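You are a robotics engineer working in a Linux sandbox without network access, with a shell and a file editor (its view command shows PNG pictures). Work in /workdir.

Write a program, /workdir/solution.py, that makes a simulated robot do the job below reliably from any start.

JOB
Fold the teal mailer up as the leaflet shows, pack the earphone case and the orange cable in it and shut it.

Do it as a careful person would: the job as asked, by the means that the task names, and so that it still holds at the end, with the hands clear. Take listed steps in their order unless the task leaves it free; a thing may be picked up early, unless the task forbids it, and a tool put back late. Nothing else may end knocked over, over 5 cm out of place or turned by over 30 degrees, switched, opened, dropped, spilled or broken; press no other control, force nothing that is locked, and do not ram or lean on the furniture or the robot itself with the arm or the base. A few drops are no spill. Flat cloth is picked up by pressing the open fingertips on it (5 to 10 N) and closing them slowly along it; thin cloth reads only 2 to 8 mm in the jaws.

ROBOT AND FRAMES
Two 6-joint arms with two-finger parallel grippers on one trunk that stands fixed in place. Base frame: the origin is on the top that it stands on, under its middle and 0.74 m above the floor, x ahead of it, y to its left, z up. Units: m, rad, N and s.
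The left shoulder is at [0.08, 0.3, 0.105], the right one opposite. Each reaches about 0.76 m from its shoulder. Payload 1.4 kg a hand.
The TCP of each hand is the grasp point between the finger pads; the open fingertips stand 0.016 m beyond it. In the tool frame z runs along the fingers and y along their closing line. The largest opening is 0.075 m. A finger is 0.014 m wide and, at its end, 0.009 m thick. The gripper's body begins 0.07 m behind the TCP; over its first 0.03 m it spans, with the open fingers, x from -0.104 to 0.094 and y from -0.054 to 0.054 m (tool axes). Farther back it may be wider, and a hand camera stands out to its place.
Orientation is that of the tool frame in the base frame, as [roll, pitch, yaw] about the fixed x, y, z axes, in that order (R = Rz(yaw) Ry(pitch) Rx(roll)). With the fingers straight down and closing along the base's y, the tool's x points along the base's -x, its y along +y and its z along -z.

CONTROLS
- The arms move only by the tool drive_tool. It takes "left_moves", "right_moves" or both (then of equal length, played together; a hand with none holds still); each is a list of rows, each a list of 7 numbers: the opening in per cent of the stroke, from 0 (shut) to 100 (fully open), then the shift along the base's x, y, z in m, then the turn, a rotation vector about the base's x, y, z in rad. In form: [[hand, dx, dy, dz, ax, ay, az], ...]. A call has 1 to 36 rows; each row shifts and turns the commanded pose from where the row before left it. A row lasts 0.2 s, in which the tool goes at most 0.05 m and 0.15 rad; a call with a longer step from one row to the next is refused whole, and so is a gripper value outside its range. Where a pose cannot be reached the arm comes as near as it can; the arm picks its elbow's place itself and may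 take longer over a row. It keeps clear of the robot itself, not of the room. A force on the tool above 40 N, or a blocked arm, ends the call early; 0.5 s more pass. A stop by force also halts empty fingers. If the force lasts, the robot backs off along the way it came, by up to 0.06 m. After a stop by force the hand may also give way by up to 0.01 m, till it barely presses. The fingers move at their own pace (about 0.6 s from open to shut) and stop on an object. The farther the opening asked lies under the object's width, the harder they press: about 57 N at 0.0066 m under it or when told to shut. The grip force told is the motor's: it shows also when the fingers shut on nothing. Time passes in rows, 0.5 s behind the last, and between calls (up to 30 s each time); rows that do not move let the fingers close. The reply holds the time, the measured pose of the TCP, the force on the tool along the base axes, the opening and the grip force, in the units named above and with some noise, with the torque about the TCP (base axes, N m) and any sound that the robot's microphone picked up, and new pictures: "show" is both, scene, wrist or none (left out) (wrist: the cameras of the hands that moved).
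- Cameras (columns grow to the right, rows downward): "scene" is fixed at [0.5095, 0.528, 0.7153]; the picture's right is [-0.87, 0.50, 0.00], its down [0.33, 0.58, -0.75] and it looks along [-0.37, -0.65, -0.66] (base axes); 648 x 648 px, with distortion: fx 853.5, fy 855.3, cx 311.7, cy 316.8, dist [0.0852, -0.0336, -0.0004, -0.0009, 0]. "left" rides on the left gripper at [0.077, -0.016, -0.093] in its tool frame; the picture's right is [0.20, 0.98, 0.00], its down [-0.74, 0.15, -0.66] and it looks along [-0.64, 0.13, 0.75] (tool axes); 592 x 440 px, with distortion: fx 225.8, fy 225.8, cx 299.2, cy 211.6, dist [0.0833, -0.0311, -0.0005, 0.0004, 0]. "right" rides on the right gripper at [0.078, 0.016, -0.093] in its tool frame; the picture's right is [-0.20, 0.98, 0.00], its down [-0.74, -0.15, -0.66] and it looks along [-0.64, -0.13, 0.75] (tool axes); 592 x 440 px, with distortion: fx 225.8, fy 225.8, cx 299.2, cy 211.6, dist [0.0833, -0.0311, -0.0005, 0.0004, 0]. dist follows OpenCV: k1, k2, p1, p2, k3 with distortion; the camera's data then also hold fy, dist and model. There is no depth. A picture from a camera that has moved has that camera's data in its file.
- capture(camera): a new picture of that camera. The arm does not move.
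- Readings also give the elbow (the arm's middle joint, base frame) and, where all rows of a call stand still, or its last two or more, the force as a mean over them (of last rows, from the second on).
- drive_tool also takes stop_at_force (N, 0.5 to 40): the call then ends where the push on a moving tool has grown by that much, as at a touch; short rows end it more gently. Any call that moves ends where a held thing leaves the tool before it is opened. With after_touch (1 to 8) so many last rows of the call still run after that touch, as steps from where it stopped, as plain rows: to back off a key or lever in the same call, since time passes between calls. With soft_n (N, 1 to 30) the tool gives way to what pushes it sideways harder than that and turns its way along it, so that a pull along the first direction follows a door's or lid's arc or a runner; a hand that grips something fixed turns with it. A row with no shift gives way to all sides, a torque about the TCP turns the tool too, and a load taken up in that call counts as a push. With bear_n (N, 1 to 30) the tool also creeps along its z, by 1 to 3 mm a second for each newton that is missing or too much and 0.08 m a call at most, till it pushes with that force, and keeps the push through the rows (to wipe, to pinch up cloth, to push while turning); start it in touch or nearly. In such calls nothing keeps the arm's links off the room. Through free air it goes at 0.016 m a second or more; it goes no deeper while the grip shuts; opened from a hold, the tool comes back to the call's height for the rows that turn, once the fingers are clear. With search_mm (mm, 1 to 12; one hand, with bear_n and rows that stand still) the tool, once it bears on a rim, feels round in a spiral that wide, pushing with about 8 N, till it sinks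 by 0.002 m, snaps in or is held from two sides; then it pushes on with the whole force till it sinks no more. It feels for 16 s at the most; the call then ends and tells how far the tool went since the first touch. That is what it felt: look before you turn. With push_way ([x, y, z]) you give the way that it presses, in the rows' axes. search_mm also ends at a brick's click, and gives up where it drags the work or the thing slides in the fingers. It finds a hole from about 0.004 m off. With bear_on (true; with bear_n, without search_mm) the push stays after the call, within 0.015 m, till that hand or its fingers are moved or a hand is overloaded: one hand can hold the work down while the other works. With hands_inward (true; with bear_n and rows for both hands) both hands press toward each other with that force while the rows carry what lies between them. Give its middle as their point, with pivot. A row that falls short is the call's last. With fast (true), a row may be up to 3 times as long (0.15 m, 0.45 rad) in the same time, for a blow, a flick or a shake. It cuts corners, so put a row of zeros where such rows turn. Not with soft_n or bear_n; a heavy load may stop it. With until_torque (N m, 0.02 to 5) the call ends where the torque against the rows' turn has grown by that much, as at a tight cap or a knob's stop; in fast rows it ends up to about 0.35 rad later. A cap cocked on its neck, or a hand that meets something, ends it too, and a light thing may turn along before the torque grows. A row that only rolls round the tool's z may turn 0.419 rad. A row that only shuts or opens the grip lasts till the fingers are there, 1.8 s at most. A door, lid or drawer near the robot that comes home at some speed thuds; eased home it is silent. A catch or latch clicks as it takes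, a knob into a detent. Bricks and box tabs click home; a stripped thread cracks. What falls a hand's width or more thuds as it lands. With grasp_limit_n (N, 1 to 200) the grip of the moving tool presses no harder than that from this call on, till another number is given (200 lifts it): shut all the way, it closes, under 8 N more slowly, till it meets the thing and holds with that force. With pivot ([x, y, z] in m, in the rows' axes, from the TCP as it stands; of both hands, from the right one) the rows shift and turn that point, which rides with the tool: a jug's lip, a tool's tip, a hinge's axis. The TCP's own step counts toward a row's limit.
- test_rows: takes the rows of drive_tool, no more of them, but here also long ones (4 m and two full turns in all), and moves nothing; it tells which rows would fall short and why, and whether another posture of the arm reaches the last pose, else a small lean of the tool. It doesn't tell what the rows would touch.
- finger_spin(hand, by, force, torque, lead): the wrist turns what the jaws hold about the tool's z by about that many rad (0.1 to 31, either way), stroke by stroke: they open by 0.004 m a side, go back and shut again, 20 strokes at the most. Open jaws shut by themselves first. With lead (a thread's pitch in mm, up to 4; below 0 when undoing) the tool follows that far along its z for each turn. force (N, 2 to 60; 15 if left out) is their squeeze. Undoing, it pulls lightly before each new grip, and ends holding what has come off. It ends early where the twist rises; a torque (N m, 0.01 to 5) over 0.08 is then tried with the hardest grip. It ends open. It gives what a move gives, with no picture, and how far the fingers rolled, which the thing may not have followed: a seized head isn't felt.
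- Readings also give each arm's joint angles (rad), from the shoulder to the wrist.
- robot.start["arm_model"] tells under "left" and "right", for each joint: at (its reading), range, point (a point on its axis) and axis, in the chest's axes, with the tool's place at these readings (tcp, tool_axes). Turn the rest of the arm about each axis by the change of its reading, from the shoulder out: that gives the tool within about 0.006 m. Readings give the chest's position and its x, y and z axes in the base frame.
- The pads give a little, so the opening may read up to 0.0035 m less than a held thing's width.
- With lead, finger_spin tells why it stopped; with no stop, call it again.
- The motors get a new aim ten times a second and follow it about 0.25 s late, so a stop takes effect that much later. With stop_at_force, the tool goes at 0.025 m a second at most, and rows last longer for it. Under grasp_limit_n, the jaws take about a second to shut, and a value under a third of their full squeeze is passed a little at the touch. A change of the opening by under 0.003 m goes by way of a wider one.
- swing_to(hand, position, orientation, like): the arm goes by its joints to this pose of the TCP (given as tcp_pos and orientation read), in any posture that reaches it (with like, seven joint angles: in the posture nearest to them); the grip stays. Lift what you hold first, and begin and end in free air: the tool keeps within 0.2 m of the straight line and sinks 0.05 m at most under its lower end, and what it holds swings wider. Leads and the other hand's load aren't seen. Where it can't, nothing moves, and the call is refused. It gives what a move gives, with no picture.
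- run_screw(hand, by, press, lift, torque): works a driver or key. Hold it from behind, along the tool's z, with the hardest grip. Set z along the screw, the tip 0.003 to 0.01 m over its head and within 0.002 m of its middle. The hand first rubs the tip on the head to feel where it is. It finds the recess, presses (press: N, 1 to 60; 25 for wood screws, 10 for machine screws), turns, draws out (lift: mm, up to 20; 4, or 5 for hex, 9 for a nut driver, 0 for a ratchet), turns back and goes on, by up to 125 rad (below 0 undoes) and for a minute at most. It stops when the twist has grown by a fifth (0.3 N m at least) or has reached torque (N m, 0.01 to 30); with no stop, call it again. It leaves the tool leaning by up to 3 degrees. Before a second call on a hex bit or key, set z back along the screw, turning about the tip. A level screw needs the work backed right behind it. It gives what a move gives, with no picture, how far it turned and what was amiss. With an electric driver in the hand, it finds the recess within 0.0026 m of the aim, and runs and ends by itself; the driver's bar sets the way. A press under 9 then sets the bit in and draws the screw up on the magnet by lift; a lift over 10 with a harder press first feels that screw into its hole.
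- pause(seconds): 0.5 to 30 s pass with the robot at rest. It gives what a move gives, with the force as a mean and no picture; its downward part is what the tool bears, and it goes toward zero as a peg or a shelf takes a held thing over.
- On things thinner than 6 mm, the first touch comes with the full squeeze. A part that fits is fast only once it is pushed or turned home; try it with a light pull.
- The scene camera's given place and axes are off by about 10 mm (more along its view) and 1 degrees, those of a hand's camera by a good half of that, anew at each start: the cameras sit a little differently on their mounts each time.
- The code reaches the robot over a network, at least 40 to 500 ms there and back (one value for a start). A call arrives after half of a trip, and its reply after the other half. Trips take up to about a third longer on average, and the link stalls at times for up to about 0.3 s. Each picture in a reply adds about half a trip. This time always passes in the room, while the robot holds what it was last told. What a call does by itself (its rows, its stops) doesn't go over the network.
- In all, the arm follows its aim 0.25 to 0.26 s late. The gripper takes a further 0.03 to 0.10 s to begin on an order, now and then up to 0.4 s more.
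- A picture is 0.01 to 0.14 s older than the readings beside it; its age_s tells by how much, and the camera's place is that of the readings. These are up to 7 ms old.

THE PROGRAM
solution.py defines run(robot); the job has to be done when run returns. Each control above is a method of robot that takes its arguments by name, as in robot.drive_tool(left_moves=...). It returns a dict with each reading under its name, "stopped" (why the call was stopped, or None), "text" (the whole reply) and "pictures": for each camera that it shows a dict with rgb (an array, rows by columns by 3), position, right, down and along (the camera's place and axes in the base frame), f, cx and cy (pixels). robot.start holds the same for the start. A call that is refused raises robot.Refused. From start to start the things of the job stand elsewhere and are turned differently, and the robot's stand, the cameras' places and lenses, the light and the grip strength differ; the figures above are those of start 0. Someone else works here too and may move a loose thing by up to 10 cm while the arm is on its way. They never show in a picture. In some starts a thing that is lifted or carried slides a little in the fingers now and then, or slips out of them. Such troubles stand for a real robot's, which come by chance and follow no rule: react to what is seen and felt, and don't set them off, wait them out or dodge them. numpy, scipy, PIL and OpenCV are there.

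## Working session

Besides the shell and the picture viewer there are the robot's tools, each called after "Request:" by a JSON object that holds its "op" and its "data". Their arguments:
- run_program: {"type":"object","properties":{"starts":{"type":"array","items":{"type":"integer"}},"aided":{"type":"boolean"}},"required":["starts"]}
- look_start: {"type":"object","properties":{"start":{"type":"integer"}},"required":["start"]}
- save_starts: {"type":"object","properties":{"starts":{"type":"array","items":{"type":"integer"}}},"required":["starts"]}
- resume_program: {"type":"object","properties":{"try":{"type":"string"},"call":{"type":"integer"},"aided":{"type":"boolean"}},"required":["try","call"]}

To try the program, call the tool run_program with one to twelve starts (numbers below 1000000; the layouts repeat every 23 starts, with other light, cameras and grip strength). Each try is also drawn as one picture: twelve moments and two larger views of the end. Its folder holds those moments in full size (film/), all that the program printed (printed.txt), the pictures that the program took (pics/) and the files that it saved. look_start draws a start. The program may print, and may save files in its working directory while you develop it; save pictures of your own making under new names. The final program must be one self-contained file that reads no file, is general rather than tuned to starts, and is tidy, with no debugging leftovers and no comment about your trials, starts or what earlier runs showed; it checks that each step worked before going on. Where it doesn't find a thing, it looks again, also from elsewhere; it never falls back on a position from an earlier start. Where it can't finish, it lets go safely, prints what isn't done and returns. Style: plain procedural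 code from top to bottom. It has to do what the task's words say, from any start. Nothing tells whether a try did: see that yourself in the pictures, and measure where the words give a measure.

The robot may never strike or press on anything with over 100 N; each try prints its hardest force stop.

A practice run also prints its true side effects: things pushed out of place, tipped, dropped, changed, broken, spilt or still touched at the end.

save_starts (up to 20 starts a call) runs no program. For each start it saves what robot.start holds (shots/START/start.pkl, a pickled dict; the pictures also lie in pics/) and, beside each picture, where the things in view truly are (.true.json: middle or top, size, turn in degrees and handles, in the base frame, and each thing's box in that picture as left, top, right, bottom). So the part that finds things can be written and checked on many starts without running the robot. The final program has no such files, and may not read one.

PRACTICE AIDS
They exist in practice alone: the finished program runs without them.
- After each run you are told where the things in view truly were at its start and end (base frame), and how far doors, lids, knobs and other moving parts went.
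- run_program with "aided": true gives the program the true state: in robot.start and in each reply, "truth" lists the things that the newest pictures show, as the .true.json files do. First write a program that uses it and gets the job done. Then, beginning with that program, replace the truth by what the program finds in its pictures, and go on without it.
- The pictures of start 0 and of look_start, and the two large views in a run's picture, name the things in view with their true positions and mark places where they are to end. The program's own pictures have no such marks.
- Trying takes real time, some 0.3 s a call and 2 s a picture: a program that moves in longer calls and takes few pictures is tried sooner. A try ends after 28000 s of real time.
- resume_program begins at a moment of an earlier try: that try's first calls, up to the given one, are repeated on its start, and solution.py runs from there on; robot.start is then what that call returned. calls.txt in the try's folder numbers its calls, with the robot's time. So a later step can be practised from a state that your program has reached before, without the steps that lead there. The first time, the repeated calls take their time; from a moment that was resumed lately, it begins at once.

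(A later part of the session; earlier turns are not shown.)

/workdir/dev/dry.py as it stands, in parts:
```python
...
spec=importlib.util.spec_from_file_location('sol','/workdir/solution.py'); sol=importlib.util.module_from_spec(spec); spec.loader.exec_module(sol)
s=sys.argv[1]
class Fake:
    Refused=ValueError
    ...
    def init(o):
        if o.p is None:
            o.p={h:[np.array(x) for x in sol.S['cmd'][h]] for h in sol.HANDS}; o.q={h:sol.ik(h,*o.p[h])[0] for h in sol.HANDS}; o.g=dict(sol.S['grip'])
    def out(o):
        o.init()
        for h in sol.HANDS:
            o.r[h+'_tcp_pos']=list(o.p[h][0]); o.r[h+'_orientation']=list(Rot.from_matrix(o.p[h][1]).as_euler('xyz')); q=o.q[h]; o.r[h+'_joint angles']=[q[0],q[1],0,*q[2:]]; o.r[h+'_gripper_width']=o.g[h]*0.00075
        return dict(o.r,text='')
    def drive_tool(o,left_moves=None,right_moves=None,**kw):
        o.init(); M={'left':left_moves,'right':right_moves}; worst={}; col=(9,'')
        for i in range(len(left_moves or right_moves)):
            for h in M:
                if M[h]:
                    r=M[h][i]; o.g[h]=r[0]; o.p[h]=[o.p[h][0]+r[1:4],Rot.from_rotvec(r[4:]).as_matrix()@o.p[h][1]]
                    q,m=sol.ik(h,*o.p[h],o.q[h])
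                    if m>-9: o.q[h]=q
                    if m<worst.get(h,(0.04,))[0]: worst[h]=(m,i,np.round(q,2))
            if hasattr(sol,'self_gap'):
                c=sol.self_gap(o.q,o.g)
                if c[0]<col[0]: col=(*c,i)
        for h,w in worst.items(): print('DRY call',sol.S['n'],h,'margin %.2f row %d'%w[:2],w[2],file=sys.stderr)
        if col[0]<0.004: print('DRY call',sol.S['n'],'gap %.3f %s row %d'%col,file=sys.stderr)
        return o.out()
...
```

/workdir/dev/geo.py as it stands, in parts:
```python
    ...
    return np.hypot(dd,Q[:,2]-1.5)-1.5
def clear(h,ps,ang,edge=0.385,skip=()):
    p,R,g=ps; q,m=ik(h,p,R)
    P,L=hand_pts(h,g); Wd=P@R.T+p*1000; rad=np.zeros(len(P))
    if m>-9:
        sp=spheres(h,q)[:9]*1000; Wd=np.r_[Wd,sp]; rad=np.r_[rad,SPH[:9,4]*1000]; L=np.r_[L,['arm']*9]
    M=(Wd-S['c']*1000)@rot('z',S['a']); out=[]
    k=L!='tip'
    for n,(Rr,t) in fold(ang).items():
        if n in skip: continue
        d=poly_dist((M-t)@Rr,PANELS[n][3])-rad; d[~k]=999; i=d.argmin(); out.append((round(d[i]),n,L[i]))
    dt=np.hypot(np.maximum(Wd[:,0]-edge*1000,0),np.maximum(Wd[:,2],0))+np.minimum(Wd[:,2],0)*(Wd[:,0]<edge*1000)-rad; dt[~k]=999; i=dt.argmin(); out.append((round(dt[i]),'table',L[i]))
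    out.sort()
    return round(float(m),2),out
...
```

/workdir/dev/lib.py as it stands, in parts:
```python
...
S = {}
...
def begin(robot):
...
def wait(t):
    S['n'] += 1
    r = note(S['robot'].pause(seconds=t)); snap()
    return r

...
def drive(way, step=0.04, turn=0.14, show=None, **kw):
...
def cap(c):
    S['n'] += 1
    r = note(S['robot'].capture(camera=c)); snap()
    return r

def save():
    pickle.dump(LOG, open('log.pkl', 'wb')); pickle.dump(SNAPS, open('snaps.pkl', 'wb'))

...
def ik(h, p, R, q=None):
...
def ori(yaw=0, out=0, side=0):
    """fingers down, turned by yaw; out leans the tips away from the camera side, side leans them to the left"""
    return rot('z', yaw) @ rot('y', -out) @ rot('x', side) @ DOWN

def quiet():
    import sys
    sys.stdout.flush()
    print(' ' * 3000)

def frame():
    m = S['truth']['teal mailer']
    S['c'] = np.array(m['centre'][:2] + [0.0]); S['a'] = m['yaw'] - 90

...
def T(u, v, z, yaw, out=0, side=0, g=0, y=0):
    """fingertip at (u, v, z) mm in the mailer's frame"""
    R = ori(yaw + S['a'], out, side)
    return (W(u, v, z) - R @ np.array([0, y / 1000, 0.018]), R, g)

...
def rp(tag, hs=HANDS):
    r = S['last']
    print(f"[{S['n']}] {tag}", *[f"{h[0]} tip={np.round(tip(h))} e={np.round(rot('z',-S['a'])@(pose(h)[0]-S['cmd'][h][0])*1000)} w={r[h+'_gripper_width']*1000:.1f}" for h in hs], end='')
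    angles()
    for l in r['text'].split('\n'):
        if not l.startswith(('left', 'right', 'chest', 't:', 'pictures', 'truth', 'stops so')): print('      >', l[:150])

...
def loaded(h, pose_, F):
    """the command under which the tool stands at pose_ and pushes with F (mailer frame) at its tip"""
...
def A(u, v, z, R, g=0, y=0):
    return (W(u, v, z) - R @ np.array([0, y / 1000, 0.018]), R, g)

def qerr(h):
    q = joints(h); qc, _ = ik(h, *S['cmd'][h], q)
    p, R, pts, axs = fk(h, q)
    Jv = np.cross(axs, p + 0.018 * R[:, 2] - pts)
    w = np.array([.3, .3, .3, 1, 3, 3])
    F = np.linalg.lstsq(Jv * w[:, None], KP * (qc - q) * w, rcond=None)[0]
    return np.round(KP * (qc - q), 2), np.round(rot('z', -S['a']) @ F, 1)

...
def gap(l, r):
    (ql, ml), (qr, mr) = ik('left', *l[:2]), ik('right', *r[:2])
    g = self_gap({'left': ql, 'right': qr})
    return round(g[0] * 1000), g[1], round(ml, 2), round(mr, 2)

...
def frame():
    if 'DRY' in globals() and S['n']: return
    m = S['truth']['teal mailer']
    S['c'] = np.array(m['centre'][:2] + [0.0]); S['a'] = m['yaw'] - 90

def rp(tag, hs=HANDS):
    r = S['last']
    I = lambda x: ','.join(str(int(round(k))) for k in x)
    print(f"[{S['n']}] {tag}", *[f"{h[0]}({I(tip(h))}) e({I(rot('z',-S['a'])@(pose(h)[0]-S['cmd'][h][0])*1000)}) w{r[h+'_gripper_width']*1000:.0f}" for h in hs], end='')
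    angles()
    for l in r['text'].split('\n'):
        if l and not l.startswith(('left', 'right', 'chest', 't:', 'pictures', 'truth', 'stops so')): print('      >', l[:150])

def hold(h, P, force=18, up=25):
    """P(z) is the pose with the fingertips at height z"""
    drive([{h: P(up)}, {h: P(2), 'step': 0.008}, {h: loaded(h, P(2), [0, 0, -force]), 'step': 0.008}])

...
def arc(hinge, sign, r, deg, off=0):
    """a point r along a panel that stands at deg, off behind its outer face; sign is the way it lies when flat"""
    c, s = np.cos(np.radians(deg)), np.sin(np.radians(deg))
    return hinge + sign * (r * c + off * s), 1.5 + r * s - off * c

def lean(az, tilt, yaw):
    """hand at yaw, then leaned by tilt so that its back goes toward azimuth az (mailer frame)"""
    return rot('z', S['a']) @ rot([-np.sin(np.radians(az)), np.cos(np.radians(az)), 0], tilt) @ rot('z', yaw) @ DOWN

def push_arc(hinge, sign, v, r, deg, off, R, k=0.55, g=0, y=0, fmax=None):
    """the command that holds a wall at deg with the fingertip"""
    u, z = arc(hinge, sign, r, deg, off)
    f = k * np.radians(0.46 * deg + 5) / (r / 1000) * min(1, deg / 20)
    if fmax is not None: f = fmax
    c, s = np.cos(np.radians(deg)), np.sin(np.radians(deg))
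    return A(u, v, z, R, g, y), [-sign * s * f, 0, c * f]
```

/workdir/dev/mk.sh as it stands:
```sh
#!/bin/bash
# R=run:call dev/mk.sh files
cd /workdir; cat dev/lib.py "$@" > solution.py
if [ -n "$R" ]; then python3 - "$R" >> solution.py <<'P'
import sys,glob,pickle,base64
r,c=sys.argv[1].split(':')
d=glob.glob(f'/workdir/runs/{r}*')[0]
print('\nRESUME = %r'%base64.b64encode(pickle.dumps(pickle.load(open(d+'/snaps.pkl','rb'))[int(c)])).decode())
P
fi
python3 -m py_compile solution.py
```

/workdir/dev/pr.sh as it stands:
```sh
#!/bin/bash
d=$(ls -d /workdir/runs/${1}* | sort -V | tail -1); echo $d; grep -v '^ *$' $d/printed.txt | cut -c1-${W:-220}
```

```bash
cd /workdir; cat > /tmp/t.py <<'P'
import sys; sys.path.insert(0,'/workdir/dev')
from geo import *
S['c']=np.array([0.333,0,0])
res=[]
for az in (-120,-135,-150,-165,-180):
  for tilt in (55,65,75):
    for yaw in range(-90,181,30):
      first=None
      for b in range(55,100,5):
        u,z=arc(-56.5,-1,58,b,9)
        ps=A(u,55,z,lean(az,tilt,yaw))
        m,o=clear('right',ps,{'B':b})
        if m<0.1: break
        if min(d for d,a,_ in o if a!='table')>=0 and min(d for d,a,_ in o if a=='table')>5: first=b;break
      if first: res.append((first,az,tilt,yaw,m,o[:2]))
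res.sort(key=lambda r:r[0])
for r in res[:25]: print(r)
P
python3 /tmp/t.py
```

```text
(55, -135, 55, 180, 0.12, [(1, 'L', np.str_('fing')), (5, 'T', np.str_('arm'))])
(55, -150, 55, 180, 0.16, [(5, 'L', np.str_('fing')), (7, 'T', np.str_('cam'))])
(55, -150, 65, 90, 0.67, [(0, 'L', np.str_('body')), (0, 'T', np.str_('body'))])
(55, -150, 65, 120, 0.65, [(0, 'L', np.str_('body')), (8, 'Wr', np.str_('cam'))])
(55, -150, 65, 150, 0.58, [(0, 'L', np.str_('cam')), (5, 'Wr', np.str_('cam'))])
(55, -150, 75, 120, 0.54, [(5, 'L', np.str_('fing')), (12, 'table', np.str_('body'))])
(55, -165, 55, 180, 0.3, [(2, 'T', np.str_('cam')), (7, 'L', np.str_('fing'))])
(55, -165, 65, 120, 0.47, [(3, 'L', np.str_('fing')), (11, 'T', np.str_('body'))])
(55, -165, 75, 90, 0.32, [(9, 'L', np.str_('fing')), (9, 'table', np.str_('cam'))])
(55, -180, 55, 90, 0.58, [(0, 'L', np.str_('body')), (1, 'T', np.str_('body'))])
(55, -180, 55, 150, 0.58, [(2, 'L', np.str_('fing')), (2, 'T', np.str_('cam'))])
(55, -180, 55, 180, 0.49, [(0, 'T', np.str_('cam')), (8, 'L', np.str_('fing'))])
(55, -180, 65, 90, 0.4, [(4, 'Wl', np.str_('body')), (5, 'L', np.str_('fing'))])
(55, -180, 65, 120, 0.4, [(4, 'L', np.str_('fing')), (6, 'table', np.str_('body'))])
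(55, -180, 75, 90, 0.23, [(10, 'L', np.str_('fing')), (10, 'Wl', np.str_('fing'))])
(60, -135, 65, 150, 0.41, [(0, 'Wr', np.str_('cam')), (1, 'L', np.str_('fing'))])
(60, -135, 75, 120, 0.36, [(3, 'L', np.str_('fing')), (7, 'B', np.str_('cam'))])
(60, -150, 55, 150, 0.68, [(1, 'L', np.str_('fing')), (1, 'T', np.str_('cam'))])
(60, -165, 55, 90, 0.65, [(0, 'L', np.str_('body')), (2, 'T', np.str_('body'))])
(60, -165, 65, 90, 0.49, [(7, 'L', np.str_('fing')), (8, 'T', np.str_('body'))])
(60, -165, 75, -60, 0.12, [(4, 'L', np.str_('fing')), (10, 'T', np.str_('body'))])
(60, -180, 55, 120, 0.58, [(0, 'L', np.str_('cam')), (1, 'T', np.str_('cam'))])
(65, -120, 55, 180, 0.1, [(0, 'T', np.str_('arm')), (1, 'L', np.str_('fing'))])
(65, -120, 75, 150, 0.22, [(1, 'L', np.str_('fing')), (2, 'Wr', np.str_('cam'))])
(65, -135, 55, 150, 0.55, [(0, 'L', np.str_('fing')), (11, 'T', np.str_('body'))])
```

```bash
cd /workdir; cat > /tmp/t.py <<'P'
import sys; sys.path.insert(0,'/workdir/dev')
from geo import *
S['c']=np.array([0.333,0,0])
res=[]
u,z=arc(-56.5,-1,58,105,3)
ps=A(u,-62,z,lean(-92,60,-62),100,-37)
for az in (45,55,65,75,90):
  for tilt in (25,35,45,55):
    for yaw in range(-150,91,30):
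      H=A(0,-30,2,lean(az,tilt,yaw)); last=None
      for b in range(80,135,5):
        m,o=clear('left',H,{'B':b,'Wr':20})
        if m<0.12 or min(d for d,a,l in o if l!='fing')<6: break
        last=b
      if last: res.append((-last,az,tilt,yaw,m,gap(H,ps)[0]))
res.sort(key=lambda r:r[0])
for r in res[:14]: print(r)
P
python3 /tmp/t.py
```

```text
(-110, 45, 45, -90, 0.24, 28)
(-105, 45, 35, -90, 0.3, 17)
(-105, 45, 35, 60, 0.42, 81)
(-105, 55, 35, 60, 0.48, 92)
(-105, 55, 45, -90, 0.51, 30)
(-100, 45, 25, -90, 0.33, 7)
(-100, 45, 25, 60, 0.43, 67)
(-100, 45, 45, -60, 0.19, 52)
(-100, 55, 25, 60, 0.41, 72)
(-100, 55, 35, -90, 0.5, 18)
(-100, 55, 55, -60, 0.45, 62)
(-100, 65, 35, 60, 0.44, 88)
(-95, 45, 35, -120, 0.36, 12)
(-95, 45, 35, -60, 0.26, 45)
```

```bash
cd /workdir; cat > dev/p4.py <<'P'

def place():
    drive([{'right':(np.array([0.35,-0.35,0.12]),ori(-10),0),'left':(np.array([0.35,0.3,0.12]),ori(0),0)}])
    both=lambda u,v,z:{'left':T(u,v,z,0),'right':T(u,-v,z,0)}
    way=[both(82,168,25),dict(both(82,168,-3),step=0.008),dict(both(82,132,-3),step=0.01)]
    drive(way); rp('squeeze')
    c0,a0=S['c'],S['a']; way=[]
    for f in (.33,.66,1):
        S['c']=c0+(np.array([0.346,0.0,0])-c0)*f; S['a']=a0*(1-f)
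        way.append(both(82,132,-3))
    drive(way,step=0.01); rp('pull')
    drive([both(82,170,-3),both(82,170,40)],step=0.02); rp('off'); frame()

def back_wall_1():
    P=lambda z:T(104,60,z,-30,15)
    U=lambda u,v,z,roll,tilt=68:A(u,v,z,lean(-92,tilt,-roll),100,-37)
    drive([{'left':P(25),'right':U(-90,-170,70,0,30)},{'right':U(-150,-160,40,10)},{'right':U(-160,-155,10,10)}]); rp('ready')
    drive([{'left':P(-21)}],step=0.006); rp('press',['left'])
    drive([{'right':U(-162,-90,10,10)}],step=0.02); rp('under',['right'])
    H=lambda z:A(0,-30,z,lean(55,35,60))
    drive([{'left':P(25),'step':0.008},{'left':H(45)}]); hold('left',H,22); rp('hold')
    for b,r,roll,tilt,v,off in ((25,92,22,68,-70,11),(45,68,40,68,-62,8),(65,62,55,66,-62,5),(85,58,60,62,-62,3),(105,58,62,60,-62,3)):
        ps,F=push_arc(-56.5,-1,v,r,b,off,lean(-92,tilt,-roll),g=100,y=-37,k=0.45)
        drive([{'right':loaded('right',ps,F)}],step=0.012); rp('lift %d'%b); print('       F',qerr('right')[1])
    cap('scene')
    way=[]
    for b,r,roll,tilt,v,off in ((90,58,60,62,-62,5),(65,62,55,66,-62,6),(45,68,45,66,-62,12),(45,68,45,66,-160,12)):
        way.append({'right':push_arc(-56.5,-1,v,r,b,off,lean(-92,tilt,-roll),g=100,y=-37)[0]})
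    drive(way+[{'right':U(-60,-190,90,20,35)}],step=0.02); rp('back',['right'])
    drive([{'left':H(4),'step':0.015},{'left':H(60)},{'left':A(100,130,70,lean(100,30,0))}]); rp('off')

def front_wall():
    frame()
    H=lambda z:A(-14,12,z,lean(-100,30,85))
    def P(f,az,tilt,r,off):
        ps,F=push_arc(56.5,1,35,r,f,off,lean(az,tilt,0),k=0.45); return loaded('left',ps,F)
    R0=lean(88,62,0)
    drive([{'right':A(-10,-110,90,lean(-100,30,60))},{'left':A(100,130,70,lean(100,30,0)),'right':H(60)},{'left':A(138,50,20,R0),'right':H(25)}]); hold('right',H,22); rp('hold')
    drive([{'left':A(136,35,-28,R0)},{'left':A(110,35,-28,lean(74,64,0))}],step=0.02); rp('under',['left'])
    drive([{'left':P(*a)} for a in ((0,74,64,54,22),(30,75,64,52,13),(60,75,62,50,9),(90,72,58,50,9))],step=0.012); rp('fold 90')
    for a in ((115,72,54,48,9),(135,75,50,48,8),(150,77,48,48,7)):
        drive([{'left':P(*a)}],step=0.012); rp('fold %d'%a[0],['left']); print('       F',qerr('left')[1])
    B=lambda f,r,off:push_arc(56.5,1,35,r,f,off,lean(80,47,0))[0]
    drive([{'left':B(135,48,10)},{'left':B(110,48,12)},{'left':B(80,48,14)},{'left':B(75,90,14)}],step=0.015); rp('back')
    drive([{'right':H(4),'step':0.015},{'right':H(70),'left':A(40,200,100,lean(110,20,0))},{'right':A(0,-170,120,lean(-100,10,60))}]); rp('off')

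def back_wall_2():
    frame()
    H=lambda z:A(5,108,z,lean(90,50,0))
    R=lambda t:lean(-155,t,115)
    drive([{'left':H(50),'right':A(-110,-210,70,lean(-140,35,90))},{'right':A(-130,-170,45,R(68))},{'right':A(-125,50,42,R(68))}]); rp('behind')
    hold('left',H,22); rp('hold')
    for b,r,t in ((60,58,68),(80,56,66),(100,55,60),(120,55,54),(135,55,48),(148,55,44)):
        ps,F=push_arc(-56.5,-1,62,r,b,9,R(t),k=0.45)
        drive([{'right':loaded('right',ps,F)}],step=0.012); rp('push %d'%b); print('       F',qerr('right')[1])
    cap('scene')
    drive([{'right':push_arc(-56.5,-1,62,r,b,12,R(t))[0]} for b,r,t in ((135,55,48),(110,55,56),(80,56,64),(60,62,66))],step=0.015); rp('back')
    drive([{'left':H(4),'step':0.015},{'left':H(60),'right':A(-130,-170,50,R(60))},{'left':A(0,200,100,lean(90,20,0)),'right':A(-60,-220,100,lean(-140,20,60))}]); rp('off')
P
cat > dev/m.py <<'P'

def run(robot):
    begin(robot); frame()
    place(); back_wall_1(); front_wall(); back_wall_2(); cap('scene')
    save(); quiet()
P
dev/mk.sh dev/p4.py dev/m.py; python3 dev/dry.py 16
```

```text
dry okDRY call 27 right margin -0.01 row 11 [ 1.75 -0.76  3.07  0.27  2.68 -0.62]
```

```bash
cd /workdir; python3 - <<'P'
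s=open('dev/dry.py').read()
s=s.replace("o.init(); M={'left':left_moves,'right':right_moves}; worst={}; col=(9,'')","o.init(); M={'left':left_moves,'right':right_moves}; worst={}; col=(9,''); near={}")
s=s.replace("                    if m>-9: o.q[h]=q\n","""                    if m>-9: o.q[h]=q
                    if sol.S.get('ang') is not None:
                        geo.S.update(c=sol.S['c'],a=sol.S['a'])
                        for d,a,l in geo.clear(h,(*o.p[h],o.g[h]),sol.S['ang'],q0=o.q[h],parts=True)[1]:
                            if d<(4 if l!='fing' else -0.5) and d<near.get((h[0],a,l),(99,))[0]: near[h[0],a,l]=(d,i)
""")
s=s.replace("        if col[0]<0.004:","        if near: print('DRY call',sol.S['n'],'near',' '.join('%s:%s/%s=%d@%d'%(*k,*v) for k,v in near.items()),file=sys.stderr)\n        if col[0]<0.004:")
s=s.replace("s=sys.argv[1]","s=sys.argv[1]\nimport geo")
open('dev/dry.py','w').write(s)
s=open('dev/geo.py').read()
s=s.replace("def clear(h,ps,ang,edge=0.385,skip=()):\n    p,R,g=ps; q,m=ik(h,p,R)","def clear(h,ps,ang,edge=0.385,skip=(),q0=None,parts=False):\n    p,R,g=ps; q,m=ik(h,p,R,q0)")
s=s.replace("d[~k]=999; i=d.argmin(); out.append((round(d[i]),n,L[i]))","d[~k]=999; i=d.argmin(); out.append((round(d[i]),n,str(L[i])))\n        if parts and L[i]=='fing': d[L=='fing']=999; i=d.argmin(); out.append((round(d[i]),n,str(L[i])))")
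s=s.replace("out.append((round(dt[i]),'table',L[i]))","out.append((round(dt[i]),'table',str(L[i])))")
open('dev/geo.py','w').write(s)
s=open('dev/p4.py').read()
s=s.replace("""    drive([{'left':H(50),'right':A(-110,-210,70,lean(-140,35,90))},{'right':A(-130,-170,45,R(68))},{'right':A(-125,50,42,R(68))}]); rp('behind')
""","""    S['ang']={'B':52,'F':80,'Wr':10}
    drive([{'left':H(50),'right':A(-90,-200,70,lean(-140,35,90))},{'right':A(-95,-140,35,lean(-140,58,100))},{'right':A(-100,-70,33,lean(-145,64,110))},{'right':A(-105,55,35,R(68))}]); rp('behind'); S['ang']=None
""")
s=s.replace("""    drive([{'left':H(4),'step':0.015},{'left':H(60),'right':A(-130,-170,50,R(60))},{'left':A(0,200,100,lean(90,20,0)),'right':A(-60,-220,100,lean(-140,20,60))}]); rp('off')""",
"""    S['ang']={'B':78,'F':80,'Wr':10}
    drive([{'left':H(4),'step':0.015},{'left':H(60),'right':A(-100,-70,50,lean(-145,55,110))},{'right':A(-100,-170,60,lean(-140,45,90))},{'left':A(0,200,100,lean(90,20,0)),'right':A(-60,-240,100,lean(-140,20,60))}]); rp('off'); S['ang']=None""")
open('dev/p4.py','w').write(s)
P
dev/mk.sh dev/p4.py dev/m.py; python3 dev/dry.py 16
```

```text
dry okDRY call 27 right margin 0.03 row 9 [ 1.05 -0.94  3.03  0.07  1.87 -0.86]
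DRY call 27 near r:Wr/body=-1@11 r:L/body=-1@11 r:T/body=3@11
DRY call 37 near l:table/fing=-51@0 l:Il/fing=-1@0 l:Il/body=-1@1 l:Ol/fing=-1@3
```

Request:
{"op": "run_program", "data": {"starts": [16], "aided": true}}

```text
start 16: the program ran to its end; ended at 89 s after 38 calls; force stops 0; side effects: none; picture: runs/026_start16/film.png
truly, at the start (base frame, m): teal mailer middle [0.182, -0.076, 0.002], turned 77.0 degrees; earphone case middle [0.148, 0.215, 0.01], turned 98.0 degrees; teal mailer inside top [0.179, -0.075, 0.003], turned 77.0 degrees; orange cable middle [0.228, -0.438, 0.009], turned 178.0 degrees; yellow cloth middle [0.181, -0.615, 0.006]; teal mailer right inner wall middle [0.226, 0.113, 0.002], turned to 0.0 degrees (shut 90.0, open 0.0); blue towel middle [-0.093, -0.617, 0.01]; teal mailer right wall top middle [0.218, 0.08, 0.002], turned to 0.0 degrees (shut 90.0, open 0.0); teal mailer left inner wall middle [0.139, -0.265, 0.002], turned to 0.0 degrees (shut 90.0, open 0.0); teal mailer right front ear middle [0.292, 0.017, 0.002], turned to -0.0 degrees (shut 90.0, open 0.0); teal mailer right outer wall middle [0.21, 0.046, 0.002], turned to -0.0 degrees (shut 90.0, open 0.0); teal mailer left wall top middle [0.147, -0.232, 0.002], turned to 0.0 degrees (shut 90.0, open 0.0); teal mailer left front ear middle [0.241, -0.207, 0.002], turned to -0.0 degrees (shut 90.0, open 0.0); teal mailer left outer wall middle [0.155, -0.198, 0.002], turned to -0.0 degrees (shut 90.0, open 0.0); teal mailer right back ear middle [0.123, 0.056, 0.002], turned to 0.0 degrees (shut 90.0, open 0.0); teal mailer left back ear middle [0.072, -0.169, 0.002], turned to 0.0 degrees (shut 90.0, open 0.0)
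truly, at the end (base frame, m): teal mailer middle [0.386, 0.043, 0.031], turned 63.0 degrees; earphone case middle [0.148, 0.215, 0.01], turned 98.0 degrees; teal mailer inside top [0.382, 0.045, 0.03], turned 63.0 degrees; orange cable middle [0.228, -0.438, 0.009], turned 178.0 degrees; teal mailer right back ear middle [0.368, 0.181, 0.002], turned to 0.3 degrees (shut 90.0, open 0.0); teal mailer right lid wing middle [0.286, 0.213, 0.009], turned to 0.0 degrees (shut 90.0, open 0.0); teal mailer right outer wall middle [0.443, 0.154, 0.031], turned to -0.1 degrees (shut 90.0, open 0.0); teal mailer right wall top middle [0.459, 0.185, 0.031], turned to -0.0 degrees (shut 90.0, open 0.0); teal mailer left inner wall middle [0.296, -0.129, 0.034], turned to -0.0 degrees (shut 90.0, open 0.0); teal mailer right front ear middle [0.473, 0.128, 0.089], turned to -1.3 degrees (shut 90.0, open 0.0); teal mailer right inner wall middle [0.474, 0.216, 0.031], turned to -0.0 degrees (shut 90.0, open 0.0); teal mailer back wall middle [0.315, 0.08, 0.002], turned to 32.0 degrees (shut 90.0, open 0.0); teal mailer left wall top middle [0.312, -0.099, 0.033], turned to 1.1 degrees (shut 90.0, open 0.0); teal mailer lid middle [0.238, 0.119, 0.009], turned to 6.9 degrees (shut 90.0, open 0.0); teal mailer front wall middle [0.42, 0.026, 0.09], turned to 76.9 degrees (shut 90.0, open 0.0); teal mailer left front ear middle [0.368, -0.077, 0.09], turned to -1.3 degrees (shut 90.0, open 0.0)
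truly, parts that move: teal mailer right inner wall turns from 90 (shut) to 0 (open) degrees: 0 at the start, 0 to 0 on the way, -0 at the end; teal mailer right wall top turns from 90 (shut) to 0 (open) degrees: 0 at the start, 0 to 0 on the way, -0 at the end; teal mailer left inner wall turns from 90 (shut) to 0 (open) degrees: 0 at the start, 0 to 0 on the way, -0 at the end; teal mailer right front ear turns from 90 (shut) to 0 (open) degrees: -0 at the start, -10.3 to -0 on the way, -1.3 at the end; teal mailer right outer wall turns from 90 (shut) to 0 (open) degrees: -0 at the start, -0.1 to 0.1 on the way, -0.1 at the end; teal mailer left wall top turns from 90 (shut) to 0 (open) degrees: 0 at the start, 0 to 1.2 on the way, 1.1 at the end; teal mailer left front ear turns from 90 (shut) to 0 (open) degrees: -0 at the start, -10.3 to 0.1 on the way, -1.3 at the end; teal mailer left outer wall turns from 90 (shut) to 0 (open) degrees: -0 at the start, -0.2 to 2.3 on the way, 1.1 at the end
```

```bash
cd /workdir; dev/pr.sh
```

```text
/workdir/runs/026_start16
[2] squeeze l(80,151,1) e(-2,18,4) w0 r(79,-155,0) e(-3,-21,3) w0   [180, -77, 2] 76.0 0 
[3] pull l(77,149,-3) e(-5,16,0) w0 r(79,-153,-2) e(-2,-19,1) w0   [342, -4, 2] 91.0 0 
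[4] off l(82,171,35) e(0,1,-5) w0 r(81,-171,37) e(-1,-1,-3) w0   [343, -2, 2] 91.0 0 
REACH ["right hand out of reach, approached as far as the arm can: row 11 (row 11: the arm would meet the robot's body; short by 0.024 m and 0.0 rad)"]
STOPPED None
[5] ready l(103,59,28) e(0,0,0) w0 r(-140,-144,71) e(0,0,0) w75   [343, -2, 2] 91.0 0 
[6] press l(106,59,-18) e(2,-1,3) w0   [348, -2, 11] 90.0 16 F=-2
[7] under r(-163,-77,41) e(-7,-1,-3) w75   [348, -2, 11] 90.0 16 F=-2
[9] hold l(4,-27,5) e(12,-49,91) w0 r(-163,-77,41) e(-7,-1,-3) w75   [346, -2, 2] 90.0 0 B=7 F=-2 L=2 Wr=10
[10] lift 25 l(5,-27,5) e(13,-50,91) w0 r(-143,-62,54) e(-14,-5,-13) w74   [346, -2, 2] 90.0 0 B=10 F=-2 L=8 Wr=20
       F [2.9 5.1 2.7]
[11] lift 45 l(7,-25,4) e(15,-48,90) w0 r(-112,-57,77) e(-31,-6,-3) w74   [350, 0, 2] 89.0 1 B=20 EBr=-4 F=-2 L=21 Wr=16
       F [ 7.  11.1 -0.4]
[12] lift 65 l(8,-24,4) e(16,-47,90) w0 r(-80,-57,86) e(-36,-3,0) w75   [351, 1, 2] 89.0 0 B=39 EBr=-4 F=-2 L=20 Wr=14
       F [ 9.  8. -2.]
[13] lift 85 l(8,-25,3) e(16,-47,90) w0 r(-54,-55,94) e(-42,1,11) w75   [351, 1, 2] 89.0 0 B=60 F=-2 L=10 Wr=14
       F [ 8.1  4.3 -6. ]
[14] lift 105 l(8,-25,3) e(16,-47,90) w0 r(-11,-54,98) e(-26,6,27) w74   [351, 1, 2] 89.0 0 B=100 EBr=14 F=-2 L=9 Wr=9
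       F [ 4.4  1.9 -7.6]
[16] back r(-56,-164,106) e(-8,-3,-4) w74   [351, 1, 2] 88.0 0 F=-2 L=7 Wr=6
[17] off l(100,130,63) e(0,0,-6) w0 r(-56,-164,106) e(-8,-2,-4) w74   [350, 0, 2] 88.0 0 F=-2 L=7 Wr=6
[19] hold l(140,52,17) e(2,2,-3) w0 r(-27,4,-6) e(41,62,57) w0   [350, 0, 2] 88.0 0 F=-2 L=7 Wr=6
[20] under l(114,38,-32) e(4,3,-4) w0   [350, 0, 2] 88.0 0 F=2 L=7 Wr=6
[21] fold 90 l(65,38,45) e(25,6,-10) w0 r(-27,4,-6) e(41,62,56) w0   [350, 1, 2] 88.0 0 F=92 L=7 Wr=6
[22] fold 115 l(41,37,35) e(30,-2,0) w0   [350, 1, 2] 88.0 0 EFl=-2 EFr=-2 F=135 L=7 Wr=6
       F [-7.   0.6 -1.1]
[23] fold 135 l(37,38,30) e(45,-9,18) w0   [350, 1, 2] 88.0 0 EFl=-5 EFr=-5 F=138 L=7 Wr=6
       F [-8.6  0.3 -5.7]
[24] fold 150 l(36,39,27) e(50,-15,36) w0   [350, 1, 2] 88.0 0 EFl=-10 EFr=-10 F=140 L=7 Wr=6
       F [ -8.   -1.6 -10.5]
[25] back l(93,33,82) e(0,-2,-3) w0 r(-27,4,-6) e(40,62,56) w0   [350, 1, 2] 88.0 0 F=77 L=7 Wr=6
[26] off l(40,196,96) e(0,-4,-4) w0 r(-11,-173,112) e(-11,-3,-8) w0   [350, 1, 2] 88.0 0 F=77 L=7 Wr=6
REACH ["right hand out of reach, approached as far as the arm can: row 15 (row 15: the arm would meet the robot's body; short by 0.015 m and 0.035 rad)"]
STOPPED None
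[27] behind l(9,108,50) e(0,0,0) w0 r(-110,9,32) e(0,0,0) w0   [383, 46, 34] 62.0 35 F=77 L=7 Wr=6
[28] hold l(6,109,5) e(15,-42,75) w0 r(-110,9,32) e(0,0,0) w0   [389, 42, 24] 63.0 23 F=77 L=8 Wr=6
REACH ["right hand out of reach, approached as far as the arm can: row 1 (row 1: the arm would meet the robot's body; short by 0.009 m and 0.017 rad)"]
STOPPED None
[29] push 60 l(6,109,5) e(15,-42,75) w0 r(-110,9,32) e(0,0,0) w0   [389, 42, 24] 63.0 23 F=77 L=8 Or=2 Wr=6
       F [-0.4 -0.2  0.1]
[30] push 80 l(6,109,5) e(15,-42,75) w0 r(-65,52,67) e(-4,-1,0) w0   [389, 42, 24] 63.0 23 F=77 L=8 Or=2 Wr=6
       F [ 2.7  0.8 -0.4]
[31] push 100 l(6,109,5) e(15,-42,75) w0 r(-42,45,58) e(-2,-3,-3) w0   [389, 42, 24] 63.0 23 F=77 L=8 Or=2 Wr=6
       F [-0.4 -0.2 -0.3]
[32] push 120 l(6,109,5) e(15,-42,75) w0 r(-27,42,47) e(-3,-2,4) w0   [389, 42, 24] 63.0 23 F=77 L=8 Or=2 Wr=6
       F [ 2.4  0.6 -2.1]
[33] push 135 l(6,109,5) e(15,-42,75) w0 r(-21,38,26) e(-3,-2,2) w0   [389, 42, 24] 63.0 23 F=77 L=8 Or=2 Wr=6
       F [ 1.7  0.5 -1.8]
[34] push 148 l(6,109,5) e(15,-42,75) w0 r(-20,35,8) e(-3,-1,5) w0   [389, 42, 24] 63.0 23 F=77 L=8 Or=2 Wr=6
       F [ 2.3  0.8 -2.9]
[36] back l(6,109,5) e(15,-42,75) w0 r(-99,60,52) e(-1,-2,3) w0   [389, 42, 24] 63.0 23 B=23 F=77 L=8 Or=2 Wr=6
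[37] off l(-3,197,95) e(-2,-3,-5) w0 r(-65,-244,99) e(-5,-4,-1) w0   [386, 43, 31] 63.0 32 B=32 F=77 L=7
```

```bash
cd /workdir; ls runs/026*/film; grep -n "" runs/026*/calls.txt | cut -c1-60 | sed -n 1,40p | awk '{printf "%s | ", $0} END{print ""}' | cut -c1-1500; S=0.62 C=4 CROP=100,130,648,620 python3 dev/sheet.py 'film/*'
```

```text
00_0s.png
01_11s.png
02_18s.png
03_30s.png
04_35s.png
05_43s.png
06_52s.png
07_63s.png
08_71s.png
09_81s.png
10_88s.png
11_89s.png
1:1 2.0 s drive_tool | 2:2 5.6 s drive_tool | 3:3 11.0 s drive_tool | 4:4 12.6 s drive_tool | 5:5 15.6 s drive_tool | 6:6 18.0 s drive_tool | 7:7 19.6 s drive_tool | 8:8 24.1 s drive_tool | 9:9 28.1 s drive_tool | 10:10 29.5 s drive_tool | 11:11 31.1 s drive_tool | 12:12 32.5 s drive_tool | 13:13 33.7 s drive_tool | 14:14 34.9 s drive_tool | 15:15 34.9 s capture | 16:16 39.0 s drive_tool | 17:17 43.2 s drive_tool | 18:18 47.6 s drive_tool | 19:19 51.8 s drive_tool | 20:20 53.3 s drive_tool | 21:21 56.6 s drive_tool | 22:22 57.8 s drive_tool | 23:23 59.0 s drive_tool | 24:24 60.0 s drive_tool | 25:25 63.0 s drive_tool | 26:26 67.1 s drive_tool | 27:27 70.7 s drive_tool | 28:28 74.3 s drive_tool | 29:29 75.1 s drive_tool | 30:30 77.1 s drive_tool | 31:31 78.1 s drive_tool | 32:32 79.1 s drive_tool | 33:33 80.1 s drive_tool | 34:34 81.1 s drive_tool | 35:35 81.2 s capture | 36:36 84.0 s drive_tool | 37:37 88.4 s drive_tool | 38:38 88.5 s capture | 
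/workdir/runs/026_start16 12 (1356, 909)
```

View /tmp/a.png

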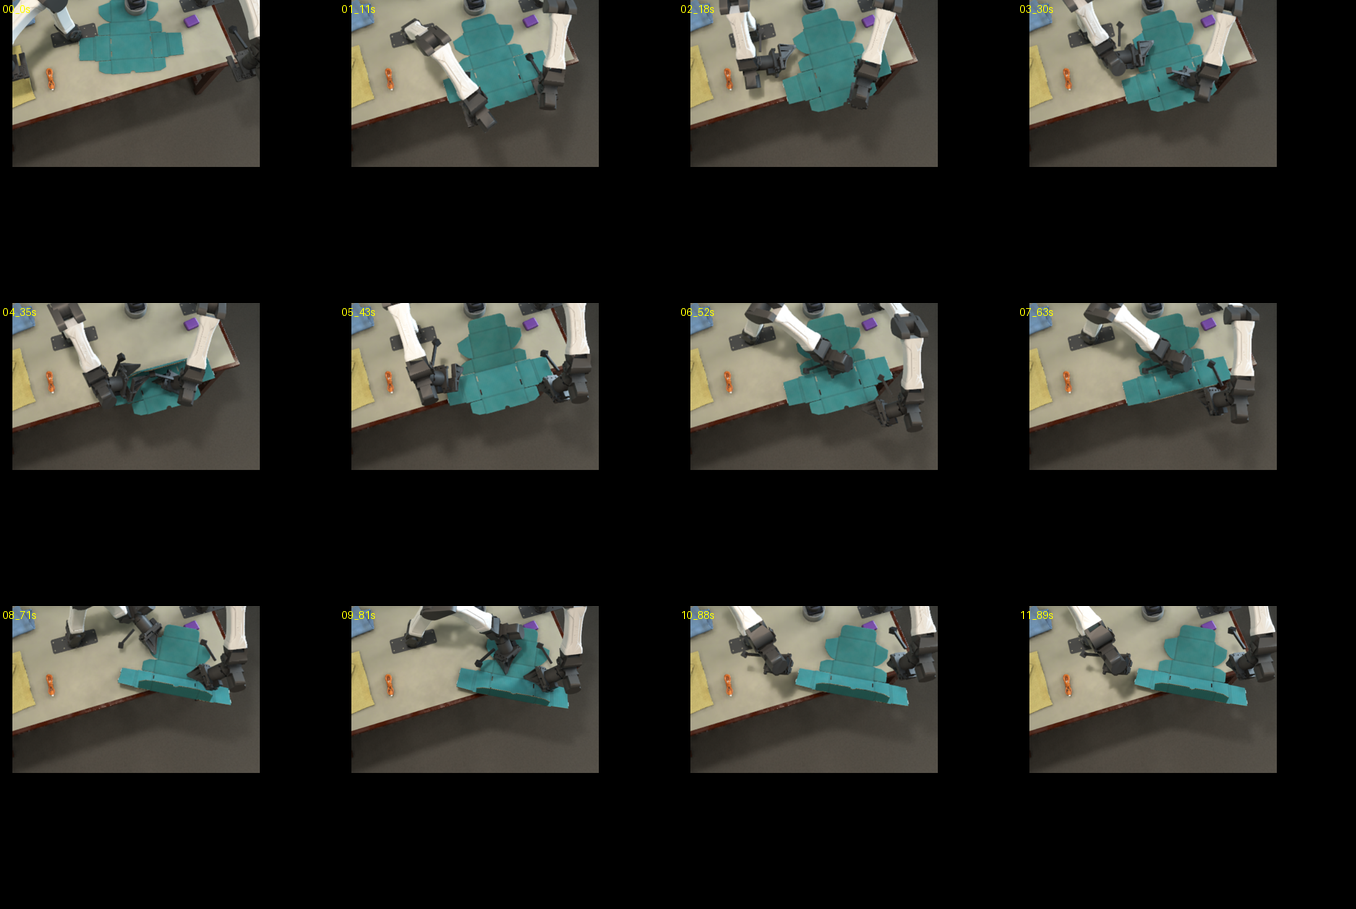

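```bash
cd /workdir; python3 - <<'P'
import pickle,numpy as np
L=pickle.load(open('runs/026_start16/log.pkl','rb'))
for i in (13,14,16,17,19,25,26,27):
    t=L[i].get('truth'); t=t['things'] if isinstance(t,dict) else t
    d={x['name']:x for x in t}
    print(i,[(k[12:],v['centre'],v.get('now')) for k,v in d.items() if k in('teal mailer lid','teal mailer back wall','teal mailer tuck flap')])
print(L[5]['right_joint angles'],L[5]['right_tcp_pos'],L[5]['right_orientation'])
print(L[27]['right_joint angles'],L[27]['right_tcp_pos'],L[27]['right_orientation'])
P
S=1 C=2 python3 dev/sheet.py 015_scene 035_scene
```

```text
13 [('back wall', [0.279, 0.002, 0.029], 59.5), ('lid', [0.243, 0.002, 0.107], 9.6), ('tuck flap', [0.214, 0.003, 0.185], -0.0)]
14 [('back wall', [0.3, 0.002, 0.033], 99.6), ('lid', [0.323, 0.001, 0.116], 8.7), ('tuck flap', [0.349, 0.001, 0.194], -0.0)]
16 [('lid', [0.201, 0.005, 0.074], 6.8), ('tuck flap', [0.14, 0.007, 0.129], -0.0)]
17 [('lid', [0.201, 0.005, 0.074], 6.7), ('tuck flap', [0.139, 0.006, 0.129], -0.0)]
19 [('lid', [0.201, 0.005, 0.074], 6.7), ('tuck flap', [0.139, 0.006, 0.129], -0.0)]
25 [('lid', [0.201, 0.005, 0.074], 6.7), ('tuck flap', [0.139, 0.006, 0.129], -0.0)]
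26 [('lid', [0.201, 0.005, 0.074], 6.7), ('tuck flap', [0.139, 0.006, 0.129], -0.0)]
27 [('lid', [0.238, 0.122, 0.01], 6.6), ('tuck flap', [0.166, 0.161, 0.02], 0.0)]
[-0.124, -0.028, 0.0, 2.548, 0.866, 0.389, -0.115] [0.2051, -0.1651, 0.0774] [1.953, -0.138, 3.061]
[1.534, 0.22, 0.0, 2.534, -0.443, 2.515, -0.845] [0.2253, 0.0068, 0.0389] [-1.979, 0.08, -1.152]Traceback (most recent call last):
  File "/workdir/dev/sheet.py", line 16, in <module>
    w=max(i.width for i in ims);h=max(i.height for i in ims); c=min(c,len(ims))
ValueError: max() iterable argument is empty
```

View /tmp/a.png

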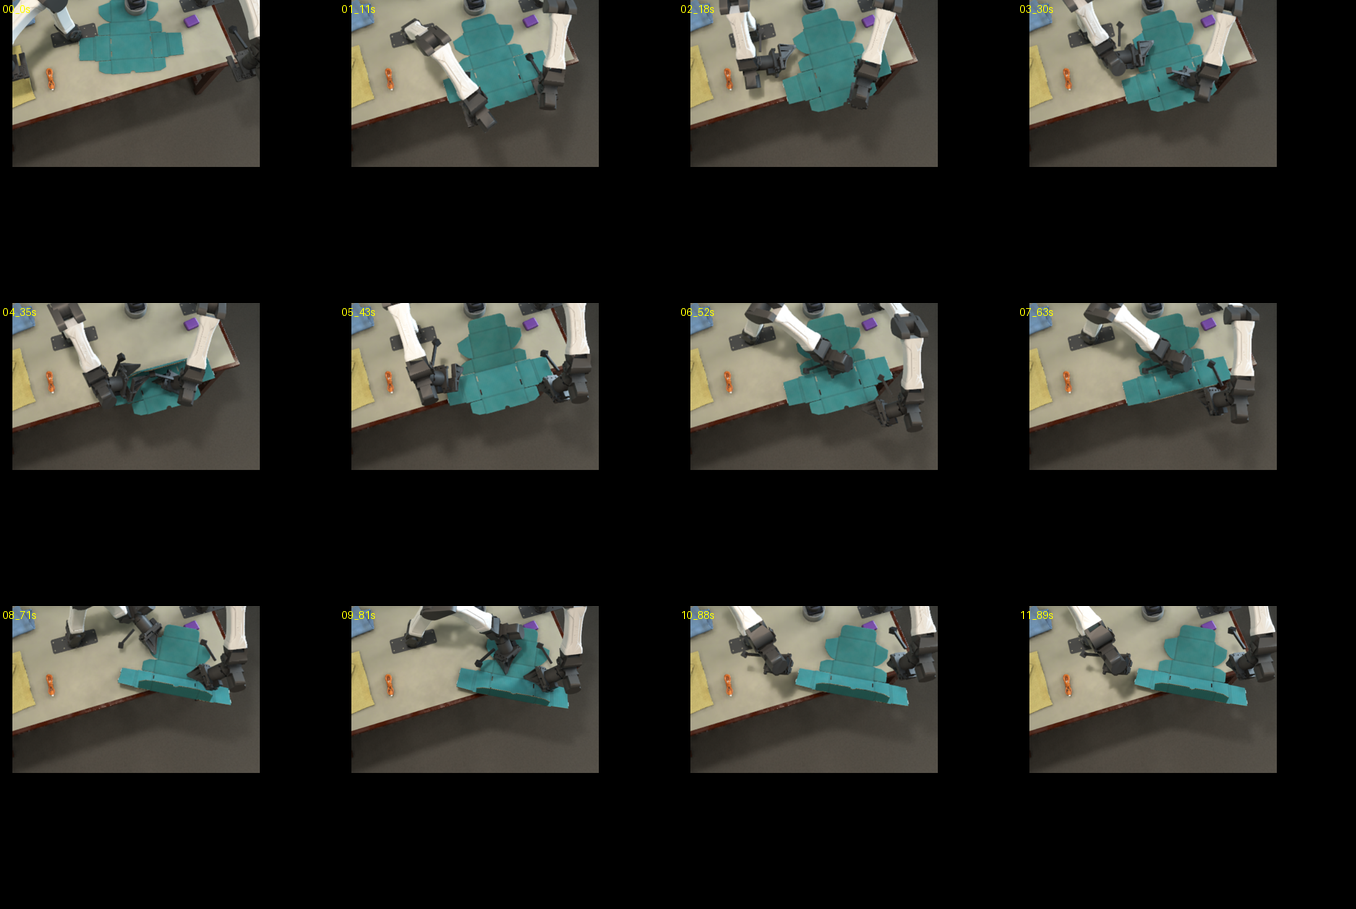

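```bash
cd /workdir; cat > dev/m.py <<'P'

def run(robot):
    begin(robot)
    for b,r,roll,tilt,v,off in ((95,58,60,62,-62,3),(80,58,60,62,-62,5),(65,62,55,66,-62,6),(55,62,55,66,-62,8),(45,68,45,66,-62,12),(45,68,45,66,-110,12),(45,68,45,66,-160,12)):
        drive([{'right':push_arc(-56.5,-1,v,r,b,off,lean(-92,tilt,-roll),g=100,y=-37)[0]}],step=0.02); rp('back %d'%b,['right'])
    wait(3); rp('wait',['right'])
    save(); quiet()
P
R=026:14 dev/mk.sh dev/p4.py dev/m.py; ls runs/026*/pics
```

```text
000_left.json
000_left.png
000_right.json
000_right.png
000_scene.json
000_scene.png
021_scene.json
021_scene.png
047_scene.json
047_scene.png
051_scene.json
051_scene.png
```

Request:
{"op": "resume_program", "data": {"try": "026_start16", "call": 14, "aided": true}}

```text
start 16: the program ran to its end; ended at 45 s after 8 calls; force stops 0; side effects: parcel is still touched; picture: runs/027_start16/film.png
truly, at the start (base frame, m): teal mailer middle [0.182, -0.076, 0.002], turned 77.0 degrees; earphone case middle [0.148, 0.215, 0.01], turned 98.0 degrees; teal mailer inside top [0.179, -0.075, 0.003], turned 77.0 degrees; orange cable middle [0.228, -0.438, 0.009], turned 178.0 degrees; yellow cloth middle [0.181, -0.615, 0.006]; teal mailer right inner wall middle [0.226, 0.113, 0.002], turned to 0.0 degrees (shut 90.0, open 0.0); blue towel middle [-0.093, -0.617, 0.01]; teal mailer right wall top middle [0.218, 0.08, 0.002], turned to 0.0 degrees (shut 90.0, open 0.0); teal mailer left inner wall middle [0.139, -0.265, 0.002], turned to 0.0 degrees (shut 90.0, open 0.0); teal mailer right front ear middle [0.292, 0.017, 0.002], turned to -0.0 degrees (shut 90.0, open 0.0); teal mailer right outer wall middle [0.21, 0.046, 0.002],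 turned to -0.0 degrees (shut 90.0, open 0.0); teal mailer left wall top middle [0.147, -0.232, 0.002], turned to 0.0 degrees (shut 90.0, open 0.0); teal mailer left front ear middle [0.241, -0.207, 0.002], turned to -0.0 degrees (shut 90.0, open 0.0); teal mailer left outer wall middle [0.155, -0.198, 0.002], turned to -0.0 degrees (shut 90.0, open 0.0); teal mailer right back ear middle [0.123, 0.056, 0.002], turned to 0.0 degrees (shut 90.0, open 0.0); teal mailer left back ear middle [0.072, -0.169, 0.002], turned to 0.0 degrees (shut 90.0, open 0.0)
truly, at the end (base frame, m): teal mailer middle [0.35, 0.001, 0.002], turned 88.0 degrees; earphone case middle [0.148, 0.215, 0.01], turned 98.0 degrees; teal mailer inside top [0.346, 0.001, 0.003], turned 88.0 degrees; orange cable middle [0.228, -0.438, 0.009], turned 178.0 degrees; teal mailer left lid wing middle [0.198, -0.099, 0.075], turned to 6.6 degrees (shut 90.0, open 0.0); teal mailer front wall middle [0.438, -0.002, 0.001], turned to -1.6 degrees (shut 90.0, open 0.0); teal mailer left back ear middle [0.265, -0.111, 0.018], turned to -1.3 degrees (shut 90.0, open 0.0); teal mailer back wall middle [0.268, 0.004, 0.019], turned to 34.4 degrees (shut 90.0, open 0.0); teal mailer left outer wall middle [0.346, -0.124, 0.002], turned to 0.0 degrees (shut 90.0, open 0.0); teal mailer left front ear middle [0.433, -0.116, 0.0], turned to -1.2 degrees (shut 90.0, open 0.0); teal mailer left wall top middle [0.345, -0.158, 0.002], turned to 1.3 degrees (shut 90.0, open 0.0); teal mailer left inner wall middle [0.344, -0.193, 0.002], turned to -0.0 degrees (shut 90.0, open 0.0); teal mailer right outer wall middle [0.354, 0.126, 0.002], turned to 0.2 degrees (shut 90.0, open 0.0); teal mailer right front ear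 middle [0.441, 0.113, 0.0], turned to -1.3 degrees (shut 90.0, open 0.0); teal mailer lid middle [0.2, 0.006, 0.073], turned to 6.3 degrees (shut 90.0, open 0.0); teal mailer right back ear middle [0.273, 0.119, 0.019], turned to 0.0 degrees (shut 90.0, open 0.0)
truly, parts that move: teal mailer right inner wall turns from 90 (shut) to 0 (open) degrees: 0 at the start, 0 to 0 on the way, -0 at the end; teal mailer right wall top turns from 90 (shut) to 0 (open) degrees: 0 at the start, 0 to 0 on the way, -0 at the end; teal mailer left inner wall turns from 90 (shut) to 0 (open) degrees: 0 at the start, 0 to 0 on the way, -0 at the end; teal mailer right front ear turns from 90 (shut) to 0 (open) degrees: -0 at the start, -1.4 to -0 on the way, -1.3 at the end; teal mailer right outer wall turns from 90 (shut) to 0 (open) degrees: -0 at the start, -0 to 0.2 on the way, 0.2 at the end; teal mailer left wall top turns from 90 (shut) to 0 (open) degrees: 0 at the start, 0 to 1.4 on the way, 1.3 at the end; teal mailer left front ear turns from 90 (shut) to 0 (open) degrees: -0 at the start, -1.4 to 0.1 on the way, -1.2 at the end; teal mailer left outer wall turns from 90 (shut) to 0 (open) degrees: -0 at the start, -0.4 to 0.1 on the way, 0 at the end
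```

```bash
cd /workdir; dev/pr.sh; S=1 C=2 python3 dev/sheet.py @026 '*_scene'
```

```text
/workdir/runs/027_start16
[15] back 95 r(-23,-54,102) e(0,-1,24) w74   [351, 1, 2] 89.0 0 B=96 EBr=14 F=-2 L=8 Wr=8
[16] back 80 r(-40,-55,103) e(0,-2,26) w74   [351, 1, 2] 89.0 0 B=83 EBr=5 F=-2 L=7 Wr=7
[17] back 65 r(-75,-57,94) e(-16,-4,17) w74   [351, 1, 2] 89.0 0 B=52 EBr=-7 F=-2 L=6 Wr=8
[18] back 55 r(-85,-57,87) e(-15,-3,17) w74   [350, 1, 2] 89.0 0 B=41 EBr=-5 F=-2 L=12 Wr=13
[19] back 45 r(-104,-54,76) e(-16,-3,9) w74   [350, 1, 2] 88.0 0 B=29 EBr=-3 F=-2 L=14 Wr=16
[20] back 45 r(-99,-95,74) e(-11,4,7) w74   [350, 1, 2] 88.0 0 B=34 F=-2 L=6 Wr=7
[21] back 45 r(-95,-144,78) e(-8,6,11) w74   [350, 1, 2] 88.0 0 B=34 F=-2 L=6 Wr=7
[22] wait r(-95,-144,78) e(-7,6,11) w74   [350, 1, 2] 88.0 0 B=34 F=-2 L=6 Wr=7
/workdir/runs/026_start16 4 (1296, 1296)
```

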